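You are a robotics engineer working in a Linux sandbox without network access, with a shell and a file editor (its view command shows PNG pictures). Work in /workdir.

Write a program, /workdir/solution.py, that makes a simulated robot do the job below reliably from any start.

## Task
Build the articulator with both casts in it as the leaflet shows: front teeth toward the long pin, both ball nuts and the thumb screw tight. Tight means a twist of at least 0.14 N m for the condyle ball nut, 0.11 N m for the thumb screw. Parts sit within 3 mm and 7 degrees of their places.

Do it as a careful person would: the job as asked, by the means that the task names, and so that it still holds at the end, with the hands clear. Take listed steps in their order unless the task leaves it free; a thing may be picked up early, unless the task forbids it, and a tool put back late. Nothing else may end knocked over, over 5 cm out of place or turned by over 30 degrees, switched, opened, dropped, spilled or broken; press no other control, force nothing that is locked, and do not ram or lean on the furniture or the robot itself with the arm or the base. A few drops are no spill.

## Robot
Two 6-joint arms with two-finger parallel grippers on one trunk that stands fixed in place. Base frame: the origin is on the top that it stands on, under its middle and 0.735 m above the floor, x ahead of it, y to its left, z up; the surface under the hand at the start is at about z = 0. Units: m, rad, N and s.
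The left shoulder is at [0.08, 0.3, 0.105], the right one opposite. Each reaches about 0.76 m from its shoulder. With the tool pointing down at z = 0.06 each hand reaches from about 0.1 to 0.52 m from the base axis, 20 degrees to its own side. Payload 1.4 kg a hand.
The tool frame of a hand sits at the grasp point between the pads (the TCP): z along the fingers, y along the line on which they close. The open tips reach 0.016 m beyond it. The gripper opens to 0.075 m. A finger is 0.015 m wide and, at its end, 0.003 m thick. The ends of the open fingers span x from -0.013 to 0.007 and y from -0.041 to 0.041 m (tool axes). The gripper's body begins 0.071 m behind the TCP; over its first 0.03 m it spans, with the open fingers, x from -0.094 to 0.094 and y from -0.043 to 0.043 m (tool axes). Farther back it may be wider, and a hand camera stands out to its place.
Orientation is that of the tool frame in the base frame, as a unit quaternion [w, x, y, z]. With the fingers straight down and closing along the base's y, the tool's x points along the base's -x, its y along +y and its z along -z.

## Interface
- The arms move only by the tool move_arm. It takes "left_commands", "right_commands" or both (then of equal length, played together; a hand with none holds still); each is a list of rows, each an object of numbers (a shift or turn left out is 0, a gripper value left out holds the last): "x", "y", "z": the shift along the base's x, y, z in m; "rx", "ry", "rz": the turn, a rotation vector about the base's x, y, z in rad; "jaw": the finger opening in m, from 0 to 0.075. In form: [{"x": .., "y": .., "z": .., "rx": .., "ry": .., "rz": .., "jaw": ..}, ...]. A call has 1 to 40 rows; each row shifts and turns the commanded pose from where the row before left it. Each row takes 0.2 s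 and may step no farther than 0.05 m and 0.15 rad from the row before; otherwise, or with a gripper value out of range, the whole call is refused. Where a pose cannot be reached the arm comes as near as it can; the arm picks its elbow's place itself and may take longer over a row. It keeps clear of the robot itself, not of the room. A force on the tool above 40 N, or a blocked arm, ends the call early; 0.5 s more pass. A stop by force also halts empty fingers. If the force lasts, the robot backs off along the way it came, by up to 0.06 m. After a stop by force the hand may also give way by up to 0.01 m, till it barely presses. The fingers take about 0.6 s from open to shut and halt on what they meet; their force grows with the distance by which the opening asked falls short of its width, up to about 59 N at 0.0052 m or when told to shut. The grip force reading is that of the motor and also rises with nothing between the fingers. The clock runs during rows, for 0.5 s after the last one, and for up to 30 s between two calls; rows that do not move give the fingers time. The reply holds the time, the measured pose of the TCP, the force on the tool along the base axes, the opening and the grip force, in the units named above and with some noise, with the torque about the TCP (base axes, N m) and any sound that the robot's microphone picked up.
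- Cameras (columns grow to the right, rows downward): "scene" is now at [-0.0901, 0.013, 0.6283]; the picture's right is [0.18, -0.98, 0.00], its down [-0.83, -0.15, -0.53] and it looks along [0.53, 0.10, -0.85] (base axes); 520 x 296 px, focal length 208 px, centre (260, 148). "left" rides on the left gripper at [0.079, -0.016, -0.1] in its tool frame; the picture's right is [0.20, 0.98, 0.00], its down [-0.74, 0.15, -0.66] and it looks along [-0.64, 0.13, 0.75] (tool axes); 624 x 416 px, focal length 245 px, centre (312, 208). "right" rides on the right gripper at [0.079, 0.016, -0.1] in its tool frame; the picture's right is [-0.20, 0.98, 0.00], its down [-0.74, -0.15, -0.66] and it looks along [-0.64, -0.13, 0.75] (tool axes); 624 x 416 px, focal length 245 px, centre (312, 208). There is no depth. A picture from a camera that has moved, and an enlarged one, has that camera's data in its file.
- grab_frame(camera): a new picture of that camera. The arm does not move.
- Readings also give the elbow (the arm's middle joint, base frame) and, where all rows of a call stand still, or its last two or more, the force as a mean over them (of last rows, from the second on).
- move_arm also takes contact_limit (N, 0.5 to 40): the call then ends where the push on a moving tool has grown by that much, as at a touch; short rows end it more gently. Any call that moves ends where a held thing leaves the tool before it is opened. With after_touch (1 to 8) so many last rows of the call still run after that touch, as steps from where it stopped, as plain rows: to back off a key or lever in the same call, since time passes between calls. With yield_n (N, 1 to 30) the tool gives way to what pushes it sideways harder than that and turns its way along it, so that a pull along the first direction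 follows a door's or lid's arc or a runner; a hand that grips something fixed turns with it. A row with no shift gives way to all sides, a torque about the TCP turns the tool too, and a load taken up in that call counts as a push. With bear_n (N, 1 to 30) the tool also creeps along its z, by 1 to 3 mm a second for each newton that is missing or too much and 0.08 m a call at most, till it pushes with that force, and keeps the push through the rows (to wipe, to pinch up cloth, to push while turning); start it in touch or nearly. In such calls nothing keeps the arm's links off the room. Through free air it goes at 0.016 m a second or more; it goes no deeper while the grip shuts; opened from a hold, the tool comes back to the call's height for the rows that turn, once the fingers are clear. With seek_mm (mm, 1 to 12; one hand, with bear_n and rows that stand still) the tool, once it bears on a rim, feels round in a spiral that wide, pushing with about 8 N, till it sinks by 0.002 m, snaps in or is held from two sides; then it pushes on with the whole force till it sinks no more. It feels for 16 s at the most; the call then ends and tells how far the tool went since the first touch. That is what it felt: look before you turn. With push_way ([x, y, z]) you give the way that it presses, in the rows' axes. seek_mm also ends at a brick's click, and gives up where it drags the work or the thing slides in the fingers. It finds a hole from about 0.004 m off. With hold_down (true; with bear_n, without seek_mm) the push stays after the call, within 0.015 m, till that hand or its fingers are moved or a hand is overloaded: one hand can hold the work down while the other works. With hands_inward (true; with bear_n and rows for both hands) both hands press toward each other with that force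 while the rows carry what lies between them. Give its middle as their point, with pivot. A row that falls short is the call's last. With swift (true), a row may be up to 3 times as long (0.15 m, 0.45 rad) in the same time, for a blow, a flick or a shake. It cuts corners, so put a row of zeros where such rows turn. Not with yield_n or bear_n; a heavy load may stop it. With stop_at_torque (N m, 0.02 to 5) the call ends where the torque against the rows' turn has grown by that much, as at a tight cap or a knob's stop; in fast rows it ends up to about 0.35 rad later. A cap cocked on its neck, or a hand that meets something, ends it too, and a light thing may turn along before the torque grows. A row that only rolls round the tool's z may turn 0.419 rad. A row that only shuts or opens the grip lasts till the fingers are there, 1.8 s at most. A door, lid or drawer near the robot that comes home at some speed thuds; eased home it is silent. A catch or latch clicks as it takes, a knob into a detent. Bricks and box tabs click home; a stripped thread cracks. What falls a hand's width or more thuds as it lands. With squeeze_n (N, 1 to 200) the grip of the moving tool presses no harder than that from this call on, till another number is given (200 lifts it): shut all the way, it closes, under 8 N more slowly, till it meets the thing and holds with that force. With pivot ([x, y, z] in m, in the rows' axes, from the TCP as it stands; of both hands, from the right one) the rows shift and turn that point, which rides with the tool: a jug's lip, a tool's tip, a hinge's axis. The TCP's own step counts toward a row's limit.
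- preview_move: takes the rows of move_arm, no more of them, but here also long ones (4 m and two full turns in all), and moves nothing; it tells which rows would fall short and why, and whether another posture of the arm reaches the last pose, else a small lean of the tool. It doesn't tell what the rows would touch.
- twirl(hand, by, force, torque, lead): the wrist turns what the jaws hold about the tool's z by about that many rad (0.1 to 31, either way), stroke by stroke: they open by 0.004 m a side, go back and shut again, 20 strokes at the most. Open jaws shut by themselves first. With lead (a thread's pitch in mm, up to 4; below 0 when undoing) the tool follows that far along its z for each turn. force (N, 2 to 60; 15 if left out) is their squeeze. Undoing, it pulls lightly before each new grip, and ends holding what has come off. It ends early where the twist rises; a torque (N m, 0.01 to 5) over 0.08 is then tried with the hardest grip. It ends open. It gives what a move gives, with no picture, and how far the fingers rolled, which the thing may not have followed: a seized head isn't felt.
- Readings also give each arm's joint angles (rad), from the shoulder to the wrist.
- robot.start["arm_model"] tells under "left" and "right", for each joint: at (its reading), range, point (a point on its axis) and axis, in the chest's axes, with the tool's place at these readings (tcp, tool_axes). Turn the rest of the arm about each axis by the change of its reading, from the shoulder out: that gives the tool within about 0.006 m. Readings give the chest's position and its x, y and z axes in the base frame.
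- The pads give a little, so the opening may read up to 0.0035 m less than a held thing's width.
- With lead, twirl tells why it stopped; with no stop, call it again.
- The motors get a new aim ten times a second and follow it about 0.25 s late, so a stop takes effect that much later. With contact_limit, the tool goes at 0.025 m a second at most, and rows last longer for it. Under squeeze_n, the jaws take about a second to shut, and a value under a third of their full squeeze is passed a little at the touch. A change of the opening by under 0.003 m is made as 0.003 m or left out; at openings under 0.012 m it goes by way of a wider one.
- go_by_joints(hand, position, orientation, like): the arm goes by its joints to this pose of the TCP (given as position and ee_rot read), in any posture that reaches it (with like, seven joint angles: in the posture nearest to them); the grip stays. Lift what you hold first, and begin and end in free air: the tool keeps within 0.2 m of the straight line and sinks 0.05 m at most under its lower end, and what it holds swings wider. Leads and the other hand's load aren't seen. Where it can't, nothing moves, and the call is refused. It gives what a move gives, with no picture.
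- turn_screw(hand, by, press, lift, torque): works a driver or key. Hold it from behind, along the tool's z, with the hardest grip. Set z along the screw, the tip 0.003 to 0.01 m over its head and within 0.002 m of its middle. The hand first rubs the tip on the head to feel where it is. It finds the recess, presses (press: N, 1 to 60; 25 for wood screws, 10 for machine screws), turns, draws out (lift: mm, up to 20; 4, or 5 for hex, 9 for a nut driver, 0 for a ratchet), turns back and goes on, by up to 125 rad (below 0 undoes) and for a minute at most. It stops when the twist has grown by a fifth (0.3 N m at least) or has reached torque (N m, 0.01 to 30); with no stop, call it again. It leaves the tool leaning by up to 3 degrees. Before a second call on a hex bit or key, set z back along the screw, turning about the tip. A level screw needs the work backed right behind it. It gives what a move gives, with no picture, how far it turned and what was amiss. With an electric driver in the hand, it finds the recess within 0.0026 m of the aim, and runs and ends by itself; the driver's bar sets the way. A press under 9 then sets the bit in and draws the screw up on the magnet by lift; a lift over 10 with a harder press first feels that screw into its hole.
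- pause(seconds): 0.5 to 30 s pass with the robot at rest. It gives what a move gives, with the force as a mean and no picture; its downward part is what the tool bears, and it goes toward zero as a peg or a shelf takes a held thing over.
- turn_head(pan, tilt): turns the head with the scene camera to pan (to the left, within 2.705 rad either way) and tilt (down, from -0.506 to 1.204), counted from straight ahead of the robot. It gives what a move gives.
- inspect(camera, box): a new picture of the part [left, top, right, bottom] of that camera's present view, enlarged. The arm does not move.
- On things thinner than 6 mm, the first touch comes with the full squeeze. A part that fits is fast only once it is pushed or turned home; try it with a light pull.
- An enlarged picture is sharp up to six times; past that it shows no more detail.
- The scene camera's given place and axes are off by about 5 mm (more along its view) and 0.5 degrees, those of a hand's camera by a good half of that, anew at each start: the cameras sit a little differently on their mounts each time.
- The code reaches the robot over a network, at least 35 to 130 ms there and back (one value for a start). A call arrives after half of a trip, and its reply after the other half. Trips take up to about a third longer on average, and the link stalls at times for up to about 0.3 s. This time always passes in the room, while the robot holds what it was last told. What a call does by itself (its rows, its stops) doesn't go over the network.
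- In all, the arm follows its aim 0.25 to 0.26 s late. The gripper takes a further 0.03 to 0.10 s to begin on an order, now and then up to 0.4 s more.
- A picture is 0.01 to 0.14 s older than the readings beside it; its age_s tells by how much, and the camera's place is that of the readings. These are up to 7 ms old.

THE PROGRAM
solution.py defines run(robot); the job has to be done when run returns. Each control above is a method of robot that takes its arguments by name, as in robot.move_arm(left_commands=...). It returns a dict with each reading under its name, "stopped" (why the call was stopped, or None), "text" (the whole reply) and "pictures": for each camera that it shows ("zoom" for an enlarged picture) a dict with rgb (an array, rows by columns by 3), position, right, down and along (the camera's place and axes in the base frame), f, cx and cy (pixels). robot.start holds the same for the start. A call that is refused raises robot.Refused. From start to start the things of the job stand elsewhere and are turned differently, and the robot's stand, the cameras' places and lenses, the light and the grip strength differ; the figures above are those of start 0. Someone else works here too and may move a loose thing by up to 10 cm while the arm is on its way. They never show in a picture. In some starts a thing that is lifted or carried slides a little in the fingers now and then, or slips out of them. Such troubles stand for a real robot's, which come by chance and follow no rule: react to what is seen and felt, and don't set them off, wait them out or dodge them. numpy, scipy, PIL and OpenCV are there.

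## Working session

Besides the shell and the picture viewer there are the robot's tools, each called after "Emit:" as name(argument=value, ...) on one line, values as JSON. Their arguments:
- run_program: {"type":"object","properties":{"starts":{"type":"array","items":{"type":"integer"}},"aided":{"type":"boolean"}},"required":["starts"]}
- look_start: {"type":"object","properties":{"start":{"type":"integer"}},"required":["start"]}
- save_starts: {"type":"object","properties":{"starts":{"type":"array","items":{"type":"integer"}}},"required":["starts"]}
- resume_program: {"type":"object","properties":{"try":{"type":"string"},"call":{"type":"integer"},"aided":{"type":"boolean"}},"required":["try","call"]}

Start 0 reads:
clock: 0.0
left_position: [0.392, 0.2968, 0.1181]
left_ee_rot: [-0.017, 0.0, 1.0, -0.002]
left_ft_force: [0.4, 0.3, 0.3]
left_ft_torque: [-0.02, 0.0, 0.04]
left_grip_width: 0.075
left_grip_force: 0.0
left_joint angles: [0.007, 0.438, 0.0, 1.323, 1.414, 1.567, 0.007]
left_elbow: [0.192, 0.2991, 0.3439]
right_position: [0.3962, -0.2967, 0.1216]
right_ee_rot: [-0.013, 0.001, 1.0, 0.002]
right_ft_force: [-0.1, 1.2, -0.2]
right_ft_torque: [-0.01, 0.01, -0.01]
right_grip_width: 0.075
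right_grip_force: 0.1
right_joint angles: [0.007, 0.45, 0.0, 1.288, 1.429, 1.567, 0.009]
right_elbow: [0.1951, -0.299, 0.343]
chest position: [0.0002, 0.0001, 0.1047]
chest axes: [[1.0, 0.0, 0.0], [0.0, 1.0, 0.0], [0.0, 0.0, 1.0]]
head pan, tilt: [0.183, 1.007]
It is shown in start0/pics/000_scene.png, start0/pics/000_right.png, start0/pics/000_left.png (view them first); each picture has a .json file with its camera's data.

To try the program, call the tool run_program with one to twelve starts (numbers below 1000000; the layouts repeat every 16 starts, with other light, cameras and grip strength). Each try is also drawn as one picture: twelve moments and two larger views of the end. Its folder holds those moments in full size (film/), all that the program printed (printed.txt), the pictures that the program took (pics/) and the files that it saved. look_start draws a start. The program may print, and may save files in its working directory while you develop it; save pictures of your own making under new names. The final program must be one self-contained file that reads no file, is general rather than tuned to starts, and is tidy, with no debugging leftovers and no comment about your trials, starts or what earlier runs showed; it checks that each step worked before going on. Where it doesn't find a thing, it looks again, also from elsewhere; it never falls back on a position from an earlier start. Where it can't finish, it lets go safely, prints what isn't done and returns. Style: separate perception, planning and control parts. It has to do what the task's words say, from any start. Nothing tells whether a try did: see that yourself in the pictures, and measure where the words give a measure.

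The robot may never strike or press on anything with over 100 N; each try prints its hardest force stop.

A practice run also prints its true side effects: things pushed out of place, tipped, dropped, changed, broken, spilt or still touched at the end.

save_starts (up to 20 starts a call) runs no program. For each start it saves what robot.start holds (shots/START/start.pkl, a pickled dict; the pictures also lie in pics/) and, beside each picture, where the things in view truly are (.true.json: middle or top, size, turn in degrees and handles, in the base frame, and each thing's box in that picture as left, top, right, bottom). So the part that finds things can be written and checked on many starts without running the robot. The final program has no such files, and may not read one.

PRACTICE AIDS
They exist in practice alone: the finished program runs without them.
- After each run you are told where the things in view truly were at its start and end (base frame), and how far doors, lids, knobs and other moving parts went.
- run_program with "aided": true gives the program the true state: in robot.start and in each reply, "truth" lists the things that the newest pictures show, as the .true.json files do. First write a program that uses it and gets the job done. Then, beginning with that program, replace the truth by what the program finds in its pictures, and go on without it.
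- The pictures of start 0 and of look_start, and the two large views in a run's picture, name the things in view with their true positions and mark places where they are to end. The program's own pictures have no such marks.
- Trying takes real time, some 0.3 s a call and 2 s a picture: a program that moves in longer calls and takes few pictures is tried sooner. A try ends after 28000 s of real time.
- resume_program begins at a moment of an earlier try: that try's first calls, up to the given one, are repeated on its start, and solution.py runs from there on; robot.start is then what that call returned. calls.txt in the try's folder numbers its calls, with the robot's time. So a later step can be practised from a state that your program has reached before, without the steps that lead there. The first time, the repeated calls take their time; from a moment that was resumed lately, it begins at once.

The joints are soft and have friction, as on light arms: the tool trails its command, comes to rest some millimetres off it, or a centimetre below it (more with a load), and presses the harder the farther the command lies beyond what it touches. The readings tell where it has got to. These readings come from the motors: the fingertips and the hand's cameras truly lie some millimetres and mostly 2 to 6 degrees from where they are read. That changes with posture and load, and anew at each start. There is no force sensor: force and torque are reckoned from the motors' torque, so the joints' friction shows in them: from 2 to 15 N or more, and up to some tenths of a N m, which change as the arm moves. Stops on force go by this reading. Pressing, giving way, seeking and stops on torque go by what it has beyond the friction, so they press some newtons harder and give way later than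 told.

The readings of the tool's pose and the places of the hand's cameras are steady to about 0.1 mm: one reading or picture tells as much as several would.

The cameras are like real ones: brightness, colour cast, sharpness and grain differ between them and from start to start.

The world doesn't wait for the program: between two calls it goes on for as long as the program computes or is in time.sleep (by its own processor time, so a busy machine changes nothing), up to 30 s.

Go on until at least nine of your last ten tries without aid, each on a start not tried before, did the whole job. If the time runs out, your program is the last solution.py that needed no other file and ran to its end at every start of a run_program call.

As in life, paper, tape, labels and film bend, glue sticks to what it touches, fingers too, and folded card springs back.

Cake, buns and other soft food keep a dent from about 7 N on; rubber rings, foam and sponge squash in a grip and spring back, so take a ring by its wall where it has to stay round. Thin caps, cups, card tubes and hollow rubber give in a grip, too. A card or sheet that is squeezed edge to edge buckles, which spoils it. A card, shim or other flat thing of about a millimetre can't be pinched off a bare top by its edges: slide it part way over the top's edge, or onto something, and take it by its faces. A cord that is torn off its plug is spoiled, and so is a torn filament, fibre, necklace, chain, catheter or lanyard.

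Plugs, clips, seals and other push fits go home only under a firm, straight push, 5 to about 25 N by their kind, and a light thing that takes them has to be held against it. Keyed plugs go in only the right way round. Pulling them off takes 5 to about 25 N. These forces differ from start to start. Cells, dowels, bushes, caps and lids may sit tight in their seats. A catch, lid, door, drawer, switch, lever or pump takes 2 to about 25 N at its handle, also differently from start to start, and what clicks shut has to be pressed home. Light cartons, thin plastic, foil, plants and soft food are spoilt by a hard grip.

```bash
cd /workdir; ls -laR . | head -50; cat start0/pics/*.json; nproc; free -g; python3 -c "import sys,cv2,scipy,numpy;print(sys.version,cv2.__version__,scipy.__version__,numpy.__version__)"; pip list 2>/dev/null
```

```text
.:
total 16
drwxr-xr-x  4 agent agent 4096 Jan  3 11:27 .
drwxr-xr-x 22 root  root  4096 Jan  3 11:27 ..
drwxr-xr-x  2 agent agent 4096 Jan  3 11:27 pics
drwxr-xr-x  3 agent agent 4096 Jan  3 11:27 start0

./pics:
total 8
drwxr-xr-x 2 agent agent 4096 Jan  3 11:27 .
drwxr-xr-x 4 agent agent 4096 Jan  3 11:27 ..

./start0:
total 12
drwxr-xr-x 3 agent agent 4096 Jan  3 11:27 .
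drwxr-xr-x 4 agent agent 4096 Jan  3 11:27 ..
drwxr-xr-x 2 agent agent 4096 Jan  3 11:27 pics

./start0/pics:
total 1008
drwxr-xr-x 2 agent agent   4096 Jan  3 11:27 .
drwxr-xr-x 3 agent agent   4096 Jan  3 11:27 ..
-rw-r--r-- 1 agent agent    196 Jan  1  1970 000_left.json
-rw-r--r-- 1 agent agent 432728 Jan  1  1970 000_left.png
-rw-r--r-- 1 agent agent    200 Jan  1  1970 000_right.json
-rw-r--r-- 1 agent agent 329563 Jan  1  1970 000_right.png
-rw-r--r-- 1 agent agent    197 Jan  1  1970 000_scene.json
-rw-r--r-- 1 agent agent 244444 Jan  1  1970 000_scene.png
{"position": [0.3159, 0.2807, 0.2211], "right": [-0.2021, 0.9793, 0.0041], "down": [0.759, 0.1541, 0.6326], "along": [0.6189, 0.1309, -0.7745], "f": 245.3, "cx": 312.0, "cy": 208.0, "age_s": 0.03}{"position": [0.3192, -0.2803, 0.2241], "right": [0.2057, 0.9786, -0.0011], "down": [0.7549, -0.158, 0.6365], "along": [0.6228, -0.1318, -0.7712], "f": 245.3, "cx": 312.0, "cy": 208.0, "age_s": 0.032}{"position": [-0.0901, 0.013, 0.6283], "right": [0.1829, -0.9831, 0.0], "down": [-0.831, -0.1546, -0.5344], "along": [0.5254, 0.0977, -0.8452], "f": 208.0, "cx": 260.0, "cy": 148.0, "age_s": 0.043}2
               total        used        free      shared  buff/cache   available
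Mem:               3           0           3           0           0           3
Swap:              0           0           0
3.13.15 (main, Aug  5 2026, 12:25:43) [GCC 15.3.0] 4.12.0 1.16.1 2.3.5
```

View /workdir/start0/pics/000_scene.png

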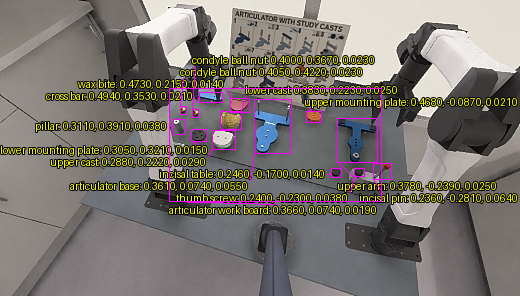

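View /workdir/start0/pics/000_right.png

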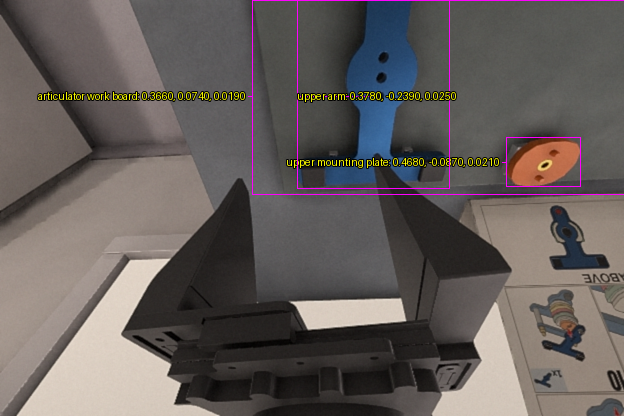

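View /workdir/start0/pics/000_left.png

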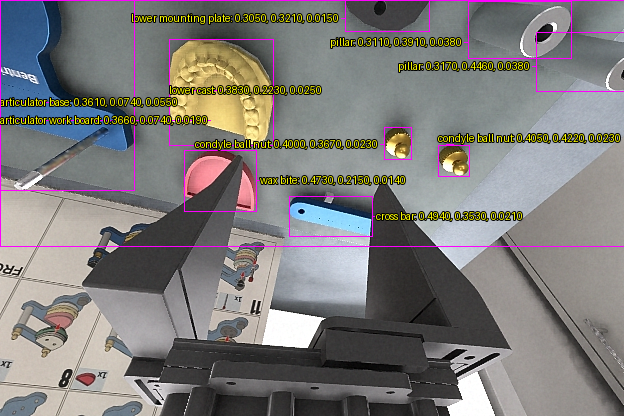

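Emit:
save_starts(starts=[0,1,2,3,4,5,6,7,8,9,10,11,12,13,14,15])

```text
shots/0: start.pkl, pics/000_scene.true.json, pics/000_right.true.json, pics/000_left.true.json
shots/1: start.pkl, pics/000_scene.true.json, pics/000_right.true.json, pics/000_left.true.json
shots/2: start.pkl, pics/000_scene.true.json, pics/000_right.true.json, pics/000_left.true.json
shots/3: start.pkl, pics/000_scene.true.json, pics/000_right.true.json, pics/000_left.true.json
shots/4: start.pkl, pics/000_scene.true.json, pics/000_right.true.json, pics/000_left.true.json
shots/5: start.pkl, pics/000_scene.true.json, pics/000_right.true.json, pics/000_left.true.json
shots/6: start.pkl, pics/000_scene.true.json, pics/000_right.true.json, pics/000_left.true.json
shots/7: start.pkl, pics/000_scene.true.json, pics/000_right.true.json, pics/000_left.true.json
shots/8: start.pkl, pics/000_scene.true.json, pics/000_right.true.json, pics/000_left.true.json
shots/9: start.pkl, pics/000_scene.true.json, pics/000_right.true.json, pics/000_left.true.json
shots/10: start.pkl, pics/000_scene.true.json, pics/000_right.true.json, pics/000_left.true.json
shots/11: start.pkl, pics/000_scene.true.json, pics/000_right.true.json, pics/000_left.true.json
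shots/12: start.pkl, pics/000_scene.true.json, pics/000_right.true.json, pics/000_left.true.json
shots/13: start.pkl, pics/000_scene.true.json, pics/000_right.true.json, pics/000_left.true.json
shots/14: start.pkl, pics/000_scene.true.json, pics/000_right.true.json, pics/000_left.true.json
shots/15: start.pkl, pics/000_scene.true.json, pics/000_right.true.json, pics/000_left.true.json
```

Emit:
look_start(start=1)

```text
clock: 0.0
left_position: [0.3965, 0.2964, 0.1167]
left_ee_rot: [-0.009, 0.001, 1.0, -0.003]
left_ft_force: [0.0, 0.6, -0.3]
left_ft_torque: [-0.03, -0.02, -0.02]
left_grip_width: 0.075
left_grip_force: 0.1
left_joint angles: [0.007, 0.44, 0.0, 1.323, 1.396, 1.566, 0.007]
left_elbow: [0.1919, 0.2991, 0.344]
right_position: [0.3966, -0.2966, 0.1214]
right_ee_rot: [-0.014, -0.004, 1.0, 0.002]
right_ft_force: [0.5, -1.2, -0.1]
right_ft_torque: [0.02, -0.02, 0.0]
right_grip_width: 0.075
right_grip_force: 0.1
right_joint angles: [0.007, 0.454, 0.0, 1.286, 1.429, 1.566, -0.002]
right_elbow: [0.1961, -0.299, 0.3419]
chest position: [0.0, -0.0001, 0.105]
chest axes: [[1.0, 0.0, 0.0], [0.0, 1.0, 0.0], [0.0, 0.0, 1.0]]
head pan, tilt: [0.065, 1.009]
pictures: runs/002_start1/pics/000_scene.png, runs/002_start1/pics/000_right.png, runs/002_start1/pics/000_left.png
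```

```bash
cd /workdir; cat shots/0/pics/000_scene.true.json | python3 -m json.tool --compact | sed 's/},{/},\n{/g'; python3 -c "
import pickle
d=pickle.load(open('shots/0/start.pkl','rb'))
for k,v in d.items():
    if k=='pictures':
        for c,p in v.items(): print(c,{a:(b.shape if a=='rgb' else b) for a,b in p.items()})
    else: print(k,v)
"
```

```text
{"time_s":0.0,"things":[{"name":"pillar","centre":[0.317,0.446,0.038],"size":[0.02,0.02,0.059],"yaw":-96.0,"tilt":0,"foot_top_z":[0.008,0.067]},
{"name":"pillar","centre":[0.311,0.391,0.038],"size":[0.02,0.02,0.059],"yaw":-96.0,"tilt":0,"foot_top_z":[0.008,0.067],"box":[173,119,184,134]},
{"name":"cross bar","centre":[0.494,0.353,0.021],"size":[0.136,0.024,0.01],"yaw":-96.0,"tilt":0,"foot_top_z":[0.016,0.026],"box":[199,92,222,102]},
{"name":"incisal table","centre":[0.246,-0.17,0.014],"size":[0.028,0.028,0.011],"yaw":-96.0,"tilt":0,"foot_top_z":[0.008,0.019],"box":[331,168,341,177]},
{"name":"lower mounting plate","centre":[0.305,0.321,0.015],"size":[0.054,0.046,0.014],"yaw":-96.0,"tilt":0,"foot_top_z":[0.008,0.022],"box":[191,129,206,141]},
{"name":"lower cast","centre":[0.383,0.223,0.025],"size":[0.073,0.059,0.034],"yaw":-96.0,"tilt":0,"foot_top_z":[0.008,0.043],"box":[220,111,241,129]},
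{"name":"wax bite","centre":[0.473,0.215,0.014],"size":[0.071,0.059,0.012],"yaw":-96.0,"tilt":0,"foot_top_z":[0.008,0.02],"box":[230,98,249,112]},
{"name":"upper cast","centre":[0.288,0.222,0.029],"size":[0.073,0.059,0.035],"yaw":-96.0,"tilt":0,"foot_top_z":[0.012,0.046],"box":[212,130,235,149]},
{"name":"upper mounting plate","centre":[0.468,-0.087,0.021],"size":[0.054,0.046,0.02],"yaw":-96.0,"tilt":0,"foot_top_z":[0.011,0.031],"box":[306,111,321,122]},
{"name":"upper arm","centre":[0.378,-0.239,0.025],"size":[0.14,0.17,0.018],"yaw":-96.0,"tilt":0,"foot_top_z":[0.016,0.034],"box":[337,118,377,162]},
{"name":"incisal pin","centre":[0.236,-0.281,0.064],"size":[0.015,0.015,0.111],"yaw":-96.0,"tilt":1,"foot_top_z":[0.008,0.119],"box":[373,163,391,179]},
{"name":"condyle ball nut","centre":[0.405,0.422,0.023],"size":[0.02,0.02,0.03],"yaw":-96.0,"tilt":0,"foot_top_z":[0.008,0.038],"box":[180,106,186,114]},
{"name":"condyle ball nut","centre":[0.4,0.367,0.023],"size":[0.02,0.02,0.03],"yaw":-96.0,"tilt":0,"foot_top_z":[0.008,0.038],"box":[192,109,198,117]},
{"name":"thumb screw","centre":[0.24,-0.23,0.038],"size":[0.025,0.025,0.034],"yaw":-96.0,"tilt":0,"foot_top_z":[0.021,0.056],"box":[354,168,364,176]},
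{"name":"articulator base","centre":[0.361,0.074,0.055],"size":[0.14,0.175,0.093],"yaw":-96.0,"tilt":0,"foot_top_z":[0.008,0.101],"box":[254,99,291,153]},
{"name":"articulator work board","centre":[0.366,0.074,0.019],"size":[0.8,0.3,0.038],"yaw":-96.0,"tilt":0,"foot_top_z":[0.0,0.038],"box":[169,88,381,201]}]}
stopped None
text clock: 0.0
left_position: [0.392, 0.2968, 0.1181]
left_ee_rot: [-0.017, 0.0, 1.0, -0.002]
left_ft_force: [0.4, 0.3, 0.3]
left_ft_torque: [-0.02, 0.0, 0.04]
left_grip_width: 0.075
left_grip_force: 0.0
left_joint angles: [0.007, 0.438, 0.0, 1.323, 1.414, 1.567, 0.007]
left_elbow: [0.192, 0.2991, 0.3439]
right_position: [0.3962, -0.2967, 0.1216]
right_ee_rot: [-0.013, 0.001, 1.0, 0.002]
right_ft_force: [-0.1, 1.2, -0.2]
right_ft_torque: [-0.01, 0.01, -0.01]
right_grip_width: 0.075
right_grip_force: 0.1
right_joint angles: [0.007, 0.45, 0.0, 1.288, 1.429, 1.567, 0.009]
right_elbow: [0.1951, -0.299, 0.343]
chest position: [0.0002, 0.0001, 0.1047]
chest axes: [[1.0, 0.0, 0.0], [0.0, 1.0, 0.0], [0.0, 0.0, 1.0]]
head pan, tilt: [0.183, 1.007]
clock 0.0
left_position [0.392, 0.2968, 0.1181]
left_ee_rot [-0.017, 0.0, 1.0, -0.002]
left_ft_force [0.4, 0.3, 0.3]
left_ft_torque [-0.02, 0.0, 0.04]
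left_grip_width 0.075
left_grip_force 0.0
left_joint angles [0.007, 0.438, 0.0, 1.323, 1.414, 1.567, 0.007]
left_elbow [0.192, 0.2991, 0.3439]
right_position [0.3962, -0.2967, 0.1216]
right_ee_rot [-0.013, 0.001, 1.0, 0.002]
right_ft_force [-0.1, 1.2, -0.2]
right_ft_torque [-0.01, 0.01, -0.01]
right_grip_width 0.075
right_grip_force 0.1
right_joint angles [0.007, 0.45, 0.0, 1.288, 1.429, 1.567, 0.009]
right_elbow [0.1951, -0.299, 0.343]
chest position [0.0002, 0.0001, 0.1047]
chest axes [[1.0, 0.0, 0.0], [0.0, 1.0, 0.0], [0.0, 0.0, 1.0]]
head pan, tilt [0.183, 1.007]
scene {'position': array([-0.0901,  0.013 ,  0.6283]), 'right': array([ 0.1829, -0.9831,  0.    ]), 'down': array([-0.831 , -0.1546, -0.5344]), 'along': array([ 0.5254,  0.0977, -0.8452]), 'f': 208.0, 'cx': 260.0, 'cy': 148.0, 'age_s': 0.043, 'rgb': (296, 520, 3)}
right {'position': array([ 0.3192, -0.2803,  0.2241]), 'right': array([ 0.2057,  0.9786, -0.0011]), 'down': array([ 0.7549, -0.158 ,  0.6365]), 'along': array([ 0.6228, -0.1318, -0.7712]), 'f': 245.3, 'cx': 312.0, 'cy': 208.0, 'age_s': 0.032, 'rgb': (416, 624, 3)}
left {'position': array([0.3159, 0.2807, 0.2211]), 'right': array([-0.2021,  0.9793,  0.0041]), 'down': array([0.759 , 0.1541, 0.6326]), 'along': array([ 0.6189,  0.1309, -0.7745]), 'f': 245.3, 'cx': 312.0, 'cy': 208.0, 'age_s': 0.03, 'rgb': (416, 624, 3)}
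arm_model {'left': {'at': [0.00716, 0.43755, 0.0, 1.32348, 1.41319, 1.56748, 0.00681], 'range': [[-2.58309, 3.01942], [-1.53589, 2.05949], [0.0, 0.0], [0.03491, 3.05433], [-1.53589, 1.53589], [0.03491, 3.10669], [-2.05949, 2.05949]], 'point': [[0.06, 0.3, -0.0409], [0.08, 0.2998, 0.0], [0.08, 0.2998, 0.0], [0.1919, 0.299, 0.2392], [0.4438, 0.2973, 0.2517], [0.4809, 0.297, 0.1765], [0.4402, 0.2972, 0.1425]], 'axis': [[0.0, 0.0, -1.0], [0.0071, 1.0, 0.0], [0.0, 0.0, 0.0], [0.0071, 1.0, 0.0], [0.0071, 1.0, 0.0], [0.9994, -0.0071, -0.0327], [0.0327, 0.003, 0.9995]], 'slides': [False, False, False, False, False, False, False], 'tcp': [0.392, 0.2968, 0.013], 'tool_axes': [[-0.9995, 0.0002, 0.0327], [0.0001, 1.0, -0.003], [-0.0327, -0.003, -0.9995]]}, 'right': {'at': [0.00716, 0.45117, 0.0, 1.28788, 1.4296, 1.56678, 0.00908], 'range': [[-2.58309, 3.01942], [-1.53589, 2.05949], [0.0, 0.0], [0.03491, 3.05433], [-1.53589, 1.53589], [0.03491, 3.10669], [-2.05949, 2.05949]], 'point': [[0.06, -0.3, -0.0409], [0.08, -0.2998, 0.0], [0.08, -0.2998, 0.0], [0.1951, -0.299, 0.2376], [0.4467, -0.2972, 0.2558], [0.4842, -0.297, 0.1807], [0.4437, -0.2971, 0.1465]], 'axis': [[0.0, 0.0, 1.0], [-0.0071, 1.0, 0.0], [0.0, 0.0, 0.0], [-0.0071, 1.0, 0.0], [-0.0071, 1.0, 0.0], [-0.9996, -0.0071, 0.027], [-0.027, 0.0038, -0.9996]], 'slides': [False, False, False, False, False, False, False], 'tcp': [0.3962, -0.2966, 0.0167], 'tool_axes': [[-0.9996, 0.0021, 0.027], [0.0022, 1.0, 0.0038], [-0.027, 0.0038, -0.9996]]}}
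```

View /workdir/shots/0/pics/000_scene.png

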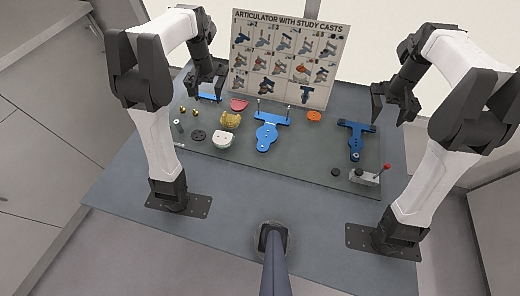

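```bash
cd /workdir; cat > solution.py <<'EOF'
def run(robot):
    for box in ([225,5,355,115],[228,15,292,65],[288,20,352,70],[225,55,290,105],[280,60,345,110],[165,85,255,155],[240,90,330,160],[310,110,400,190]):
        r=robot.inspect(camera="scene",box=box)
        p=r["pictures"]["zoom"]
        print(box,p["rgb"].shape,{k:v for k,v in p.items() if k!="rgb"}, r["text"][:300])
    print(r.keys())
EOF
```

```text
(no output)
```

Emit:
run_program(starts=[0], aided=true)

```text
start 0: the program ran to its end; ended at 0 s after 8 calls; force stops 0; side effects: none; picture: runs/003_start0/film.png
truly, at the start (base frame, m): pillar middle [0.317, 0.446, 0.038], turned -96.0 degrees; pillar middle [0.311, 0.391, 0.038], turned -96.0 degrees; cross bar middle [0.494, 0.353, 0.021], turned -96.0 degrees; incisal table middle [0.246, -0.17, 0.014], turned -96.0 degrees; lower mounting plate middle [0.305, 0.321, 0.015], turned -96.0 degrees; lower cast middle [0.383, 0.223, 0.025], turned -96.0 degrees; wax bite middle [0.473, 0.215, 0.014], turned -96.0 degrees; upper cast middle [0.288, 0.222, 0.029], turned -96.0 degrees; upper mounting plate middle [0.468, -0.087, 0.021], turned -96.0 degrees; upper arm middle [0.378, -0.239, 0.025], turned -96.0 degrees; incisal pin middle [0.236, -0.281, 0.064], turned -96.0 degrees; condyle ball nut middle [0.405, 0.422, 0.023], turned -96.0 degrees; condyle ball nut middle [0.4, 0.367, 0.023], turned -96.0 degrees; thumb screw middle [0.24, -0.23, 0.038], turned -96.0 degrees; articulator base middle [0.361, 0.074, 0.055], turned -96.0 degrees; articulator work board middle [0.366, 0.074, 0.019], turned -96.0 degrees
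truly, at the end (base frame, m): pillar middle [0.317, 0.446, 0.038], turned -96.0 degrees; pillar middle [0.311, 0.391, 0.038], turned -96.0 degrees; cross bar middle [0.494, 0.353, 0.021], turned -96.0 degrees; incisal table middle [0.246, -0.17, 0.014], turned -96.0 degrees; lower mounting plate middle [0.305, 0.321, 0.015], turned -96.0 degrees; lower cast middle [0.383, 0.223, 0.025], turned -96.0 degrees; wax bite middle [0.473, 0.215, 0.014], turned -96.0 degrees; upper cast middle [0.288, 0.222, 0.029], turned -96.0 degrees; upper mounting plate middle [0.468, -0.087, 0.021], turned -96.0 degrees; upper arm middle [0.378, -0.239, 0.025], turned -96.0 degrees; incisal pin middle [0.236, -0.281, 0.064], turned -96.0 degrees; condyle ball nut middle [0.405, 0.422, 0.023], turned -96.0 degrees; condyle ball nut middle [0.4, 0.367, 0.023], turned -96.0 degrees; thumb screw middle [0.24, -0.23, 0.038], turned -96.0 degrees; articulator base middle [0.361, 0.074, 0.055], turned -96.0 degrees; articulator work board middle [0.366, 0.074, 0.019], turned -96.0 degrees
y([-0.831 , -0.1546, -0.5344]), 'along': array([ 0.5254,  0.0977, -0.8452]), 'f': 559.7, 'cx': 179.3, 'cy': 384.8, 'age_s': 0.036} 2.69 times; it has an f, cx and cy of its own
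[228, 15, 292, 65] (296, 520, 3) {'position': array([-0.0901,  0.013 ,  0.6283]), 'right': array([ 0.1829, -0.9831,  0.    ]), 'down': array([-0.831 , -0.1546, -0.5344]), 'along': array([ 0.5254,  0.0977, -0.8452]), 'f': 1231.4, 'cx': 260.0, 'cy': 787.4, 'age_s': 0.019} 5.92 times; it has an f, cx and cy of its own
[288, 20, 352, 70] (296, 520, 3) {'position': array([-0.0901,  0.013 ,  0.6283]), 'right': array([ 0.1829, -0.9831,  0.    ]), 'down': array([-0.831 , -0.1546, -0.5344]), 'along': array([ 0.5254,  0.0977, -0.8452]), 'f': 1231.4, 'cx': -95.2, 'cy': 757.8, 'age_s': 0.036} 5.92 times; it has an f, cx and cy of its own
[225, 55, 290, 105] (296, 520, 3) {'position': array([-0.0901,  0.013 ,  0.6283]), 'right': array([ 0.1829, -0.9831,  0.    ]), 'down': array([-0.831 , -0.1546, -0.5344]), 'along': array([ 0.5254,  0.0977, -0.8452]), 'f': 1231.4, 'cx': 274.8, 'cy': 550.6, 'age_s': 0.019} 5.92 times; it has an f, cx and cy of its own
[280, 60, 345, 110] (296, 520, 3) {'position': array([-0.0901,  0.013 ,  0.6283]), 'right': array([ 0.1829, -0.9831,  0.    ]), 'down': array([-0.831 , -0.1546, -0.5344]), 'along': array([ 0.5254,  0.0977, -0.8452]), 'f': 1231.4, 'cx': -50.8, 'cy': 521.0, 'age_s': 0.046} 5.92 times; it has an f, cx and cy of its own
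[165, 85, 255, 155] (296, 520, 3) {'position': array([-0.0901,  0.013 ,  0.6283]), 'right': array([ 0.1829, -0.9831,  0.    ]), 'down': array([-0.831 , -0.1546, -0.5344]), 'along': array([ 0.5254,  0.0977, -0.8452]), 'f': 879.6, 'cx': 471.4, 'cy': 266.4, 'age_s': 0.039} 4.23 times; it has an f, cx and cy of its own
[240, 90, 330, 160] (296, 520, 3) {'position': array([-0.0901,  0.013 ,  0.6283]), 'right': array([ 0.1829, -0.9831,  0.    ]), 'down': array([-0.831 , -0.1546, -0.5344]), 'along': array([ 0.5254,  0.0977, -0.8452]), 'f': 879.6, 'cx': 154.3, 'cy': 245.3, 'age_s': 0.022} 4.23 times; it has an f, cx and cy of its own
[310, 110, 400, 190] (296, 520, 3) {'position': array([-0.0901,  0.013 ,  0.6283]), 'right': array([ 0.1829, -0.9831,  0.    ]), 'down': array([-0.831 , -0.1546, -0.5344]), 'along': array([ 0.5254,  0.0977, -0.8452]), 'f': 769.7, 'cx': -91.5, 'cy': 140.6, 'age_s': 0.016} 3.70 times; it has an f, cx and cy of its own
dict_keys(['stopped', 'text', '3.70 times; it has an f, cx and cy of its own', 'truth', 'pictures'])
```

```bash
cd /workdir; ls runs/003_start0 runs/003_start0/*/; cat runs/003_start0/calls.txt; python3 -c "
import cv2,glob,numpy as np
f=sorted(glob.glob('runs/003_start0/pics/*zoom*.png'))
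im=[cv2.resize(cv2.imread(x),None,fx=1.8,fy=1.8,interpolation=cv2.INTER_CUBIC) for x in f]
cv2.imwrite('pics/a.png',np.vstack([np.hstack(im[1:3]),np.hstack(im[3:5])]))
cv2.imwrite('pics/b.png',np.vstack([np.hstack(im[5:7]),np.hstack([im[7],im[0]])]))
"
```

```text
runs/003_start0:
calls.txt
film
film.png
pics
printed.txt
solution.py

runs/003_start0/film/:
00_0s.png
01_0s.png
02_0s.png
03_0s.png
04_0s.png
05_0s.png
06_0s.png
07_0s.png
08_0s.png
09_0s.png
10_0s.png
11_0s.png

runs/003_start0/pics/:
000_left.json
000_left.png
000_right.json
000_right.png
000_scene.json
000_scene.png
001_zoom.json
001_zoom.png
002_zoom.json
002_zoom.png
003_zoom.json
003_zoom.png
004_zoom.json
004_zoom.png
005_zoom.json
005_zoom.png
006_zoom.json
006_zoom.png
007_zoom.json
007_zoom.png
008_zoom.json
008_zoom.png
1 0.1 s inspect
2 0.1 s inspect
3 0.2 s inspect
4 0.2 s inspect
5 0.3 s inspect
6 0.3 s inspect
7 0.4 s inspect
8 0.4 s inspect
```

View /workdir/pics/a.png

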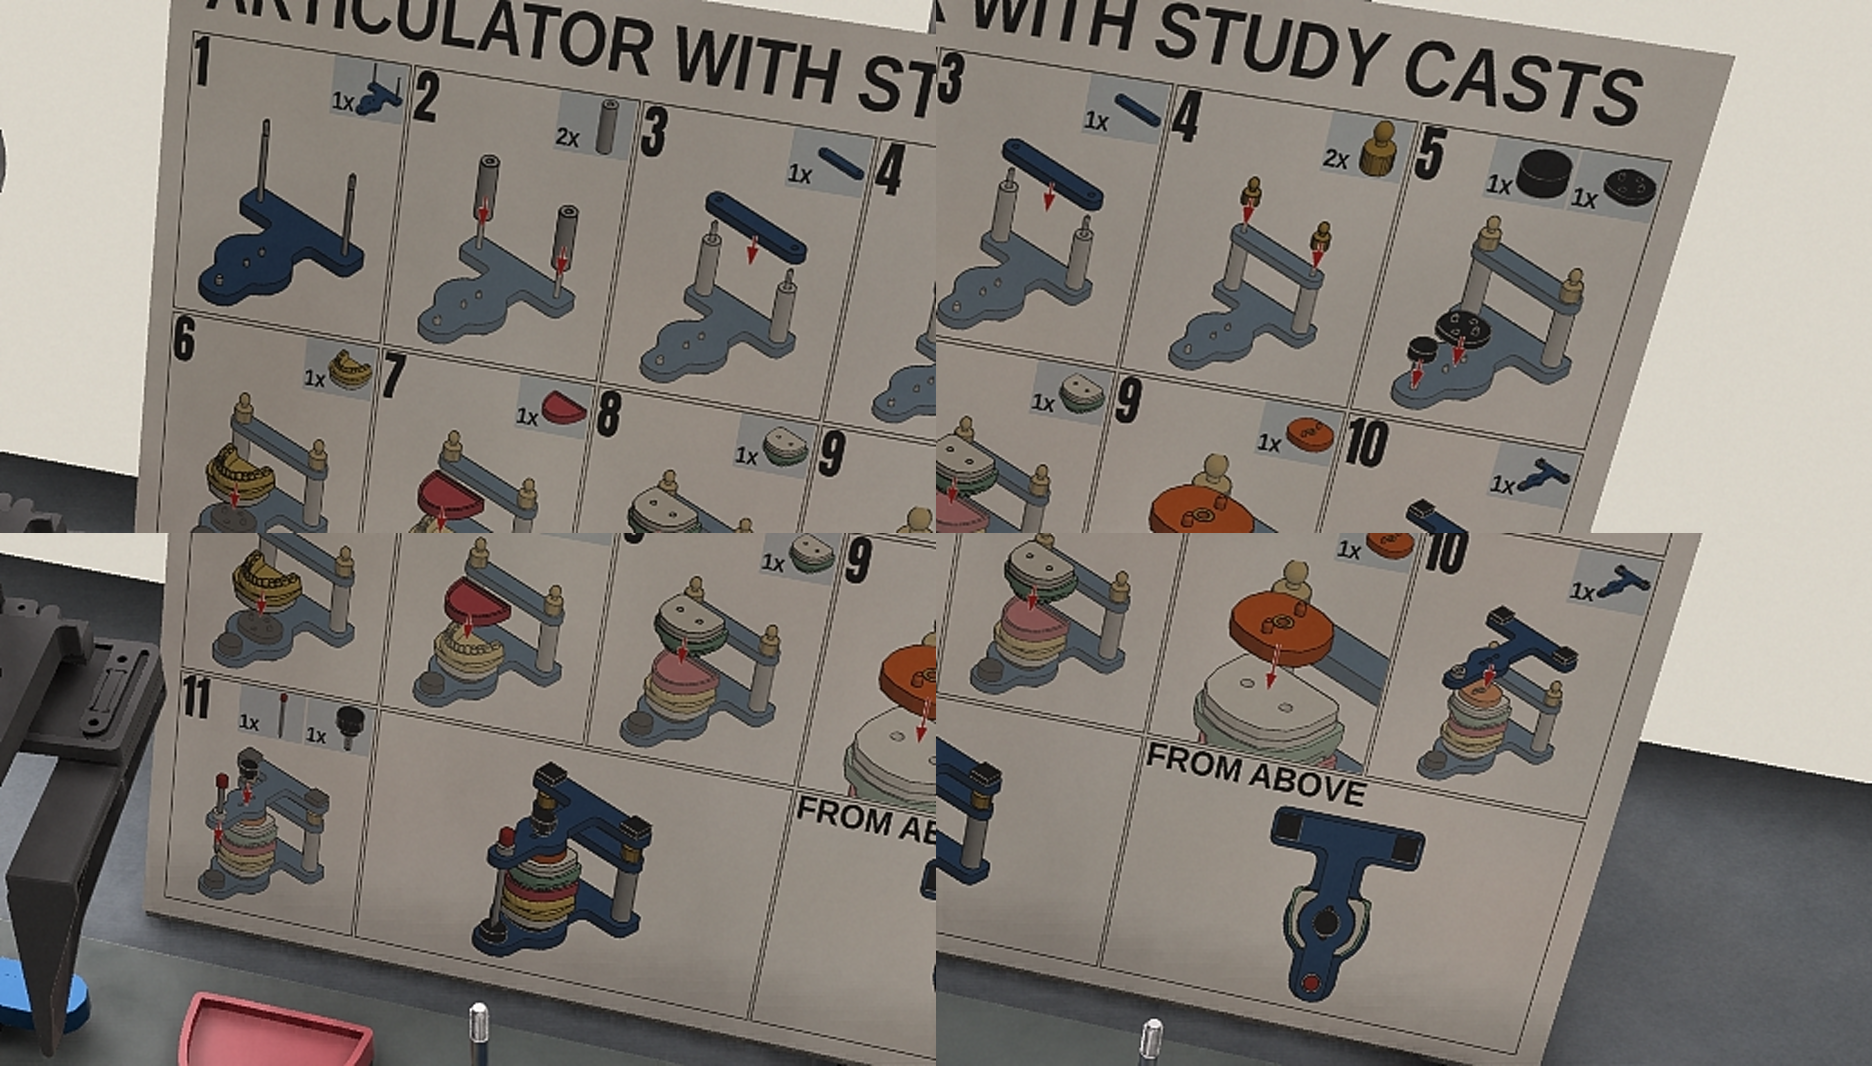

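View /workdir/pics/b.png

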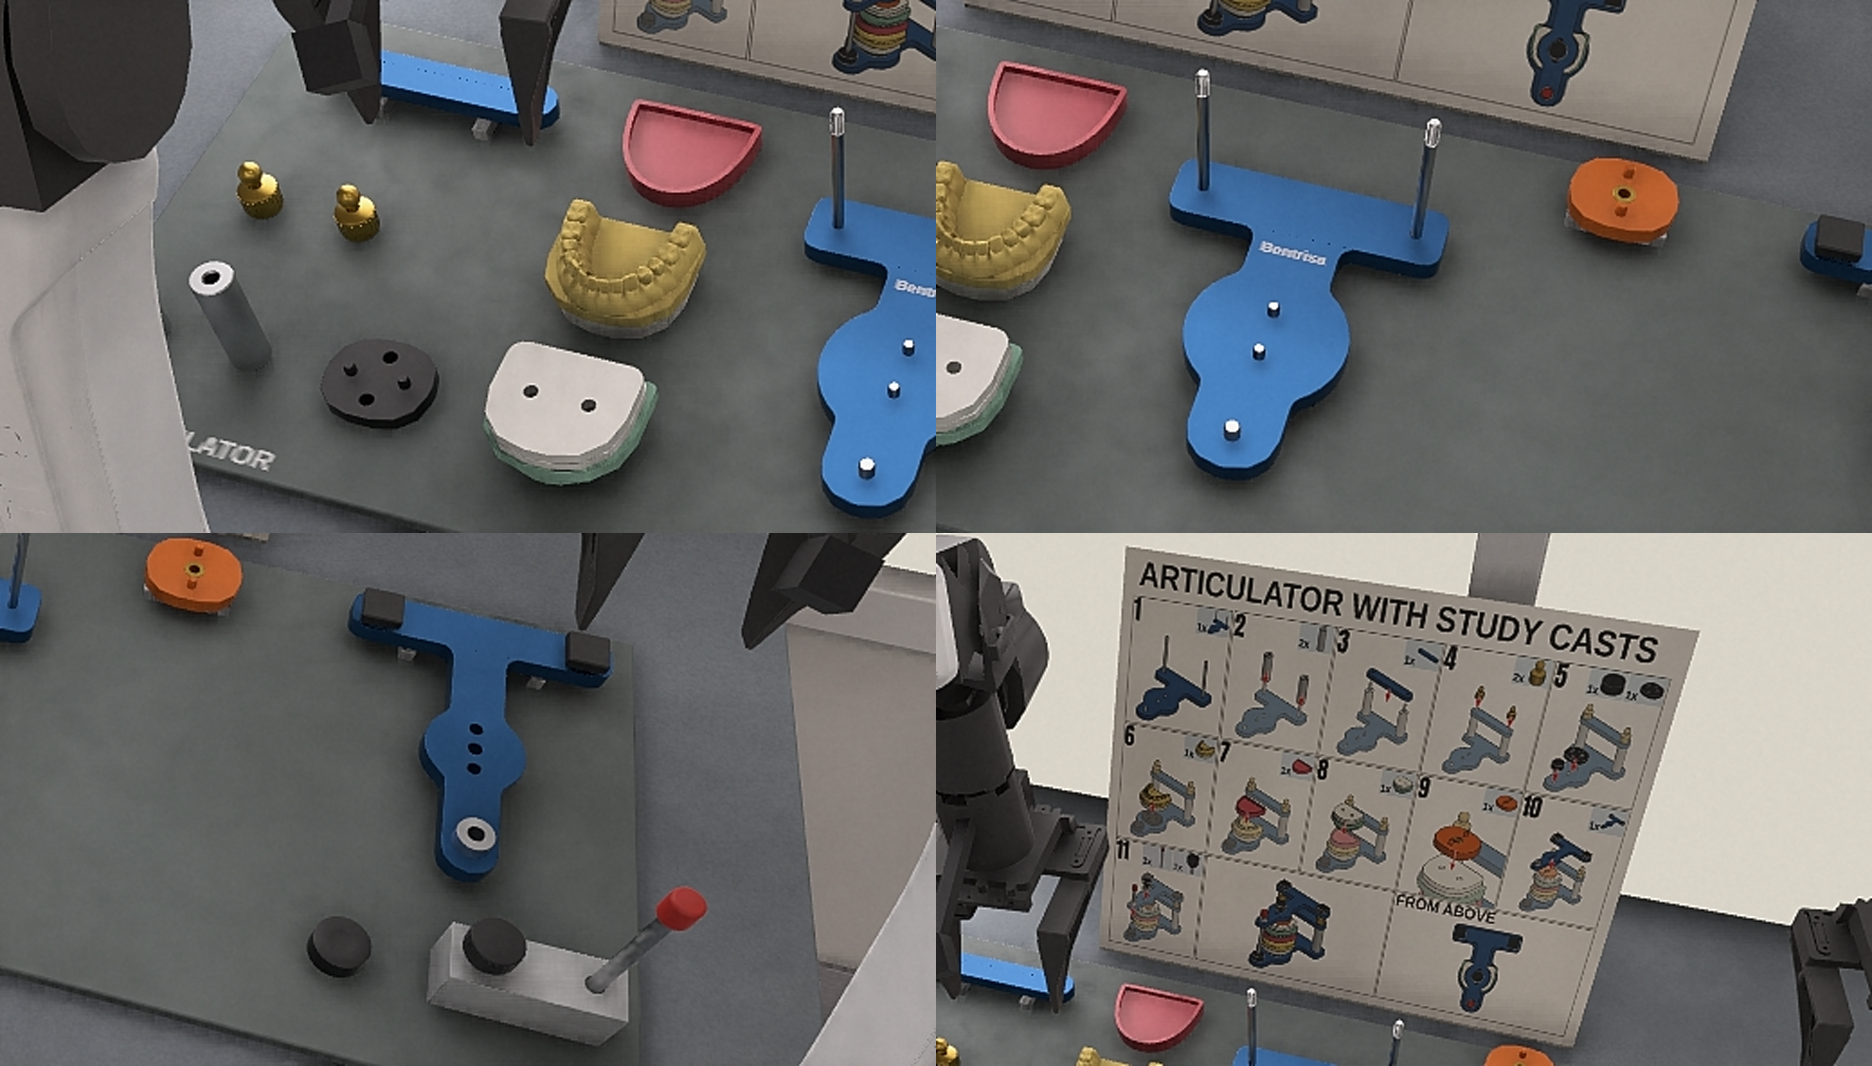

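```bash
cd /workdir; python3 -c "
import cv2,glob,numpy as np,json
ims=[cv2.imread(f'shots/{i}/pics/000_scene.png')[:230,90:450] for i in range(16)]
ims=[cv2.resize(i,None,fx=1.4,fy=1.4,interpolation=cv2.INTER_CUBIC) for i in ims]
cv2.imwrite('pics/a.png',np.vstack([np.hstack(ims[4*k:4*k+4]) for k in range(4)]))
for i in range(16):
    T={}
    for c in ['scene','left','right']:
        for t in json.load(open(f'shots/{i}/pics/000_{c}.true.json'))['things']:
            T[(t['name'],tuple(t['centre']))]=t
    b=[t for t in T.values() if t['name']=='articulator work board'][0]
    a=np.radians(b['yaw']);R=np.array([[np.cos(a),-np.sin(a)],[np.sin(a),np.cos(a)]])
    print(i,b['centre'],b['yaw'],b['size'])
    print('   ',' | '.join('%s %s %d'%(t['name'].replace('mounting ','').replace('articulator ','').replace('condyle ball ',''),np.round(1000*R.T@(np.array(t['centre'][:2])-b['centre'][:2])).astype(int),t['yaw']-b['yaw']) for t in sorted(T.values(),key=lambda t:t['name']) if t is not b))
"
```

```text
0 [0.366, 0.074, 0.019] -96.0 [0.8, 0.3, 0.038]
    base [ 1 -5] 0 | nut [-350    2] 0 | nut [-295    3] 0 | cross bar [-291   98] 0 | incisal pin [367 -92] 0 | incisal table [255 -94] 0 | lower cast [-150    1] 0 | lower plate [-239  -86] 0 | pillar [-365  -88] 0 | pillar [-310  -88] 0 | thumb screw [316 -94] 0 | upper arm [310  45] 0 | upper cast [-139  -93] 0 | upper plate [149 118] 0 | wax bite [-151   92] 0
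1 [0.366, 0.087, 0.019] -95.0 [0.8, 0.3, 0.038]
    base [ 0 -4] 0 | nut [-350    4] 0 | nut [-295    4] 0 | cross bar [-291   99] 0 | incisal pin [366 -92] 0 | incisal table [255 -93] 0 | lower cast [-150    3] 0 | lower plate [-239  -86] 0 | pillar [-365  -86] 0 | pillar [-310  -86] 0 | thumb screw [315 -93] 0 | upper arm [309  45] 0 | upper cast [-139  -93] 0 | upper plate [149 118] 0 | wax bite [-151   92] 0
2 [0.371, 0.043, 0.019] -100.0 [0.8, 0.3, 0.038]
    base [ 0 -5] 0 | nut [-351    7] 0 | nut [-295    7] 0 | cross bar [-289  101] 0 | incisal pin [365 -97] 0 | incisal table [254 -97] 0 | lower cast [-150    4] 0 | lower plate [-241  -84] 0 | pillar [-366  -83] 0 | pillar [-311  -83] 0 | thumb screw [314 -98] 0 | upper arm [310  40] 0 | upper cast [-141  -92] 0 | upper plate [151 116] 0 | wax bite [-150   93] 0Traceback (most recent call last):
  File "<string>", line 11, in <module>
    b=[t for t in T.values() if t['name']=='articulator work board'][0]
      ~~~~~~~~~~~~~~~~~~~~~~~~~~~~~~~~~~~~~~~~~~~~~~~~~~~~~~~~~~~~~~^^^
IndexError: list index out of range
```

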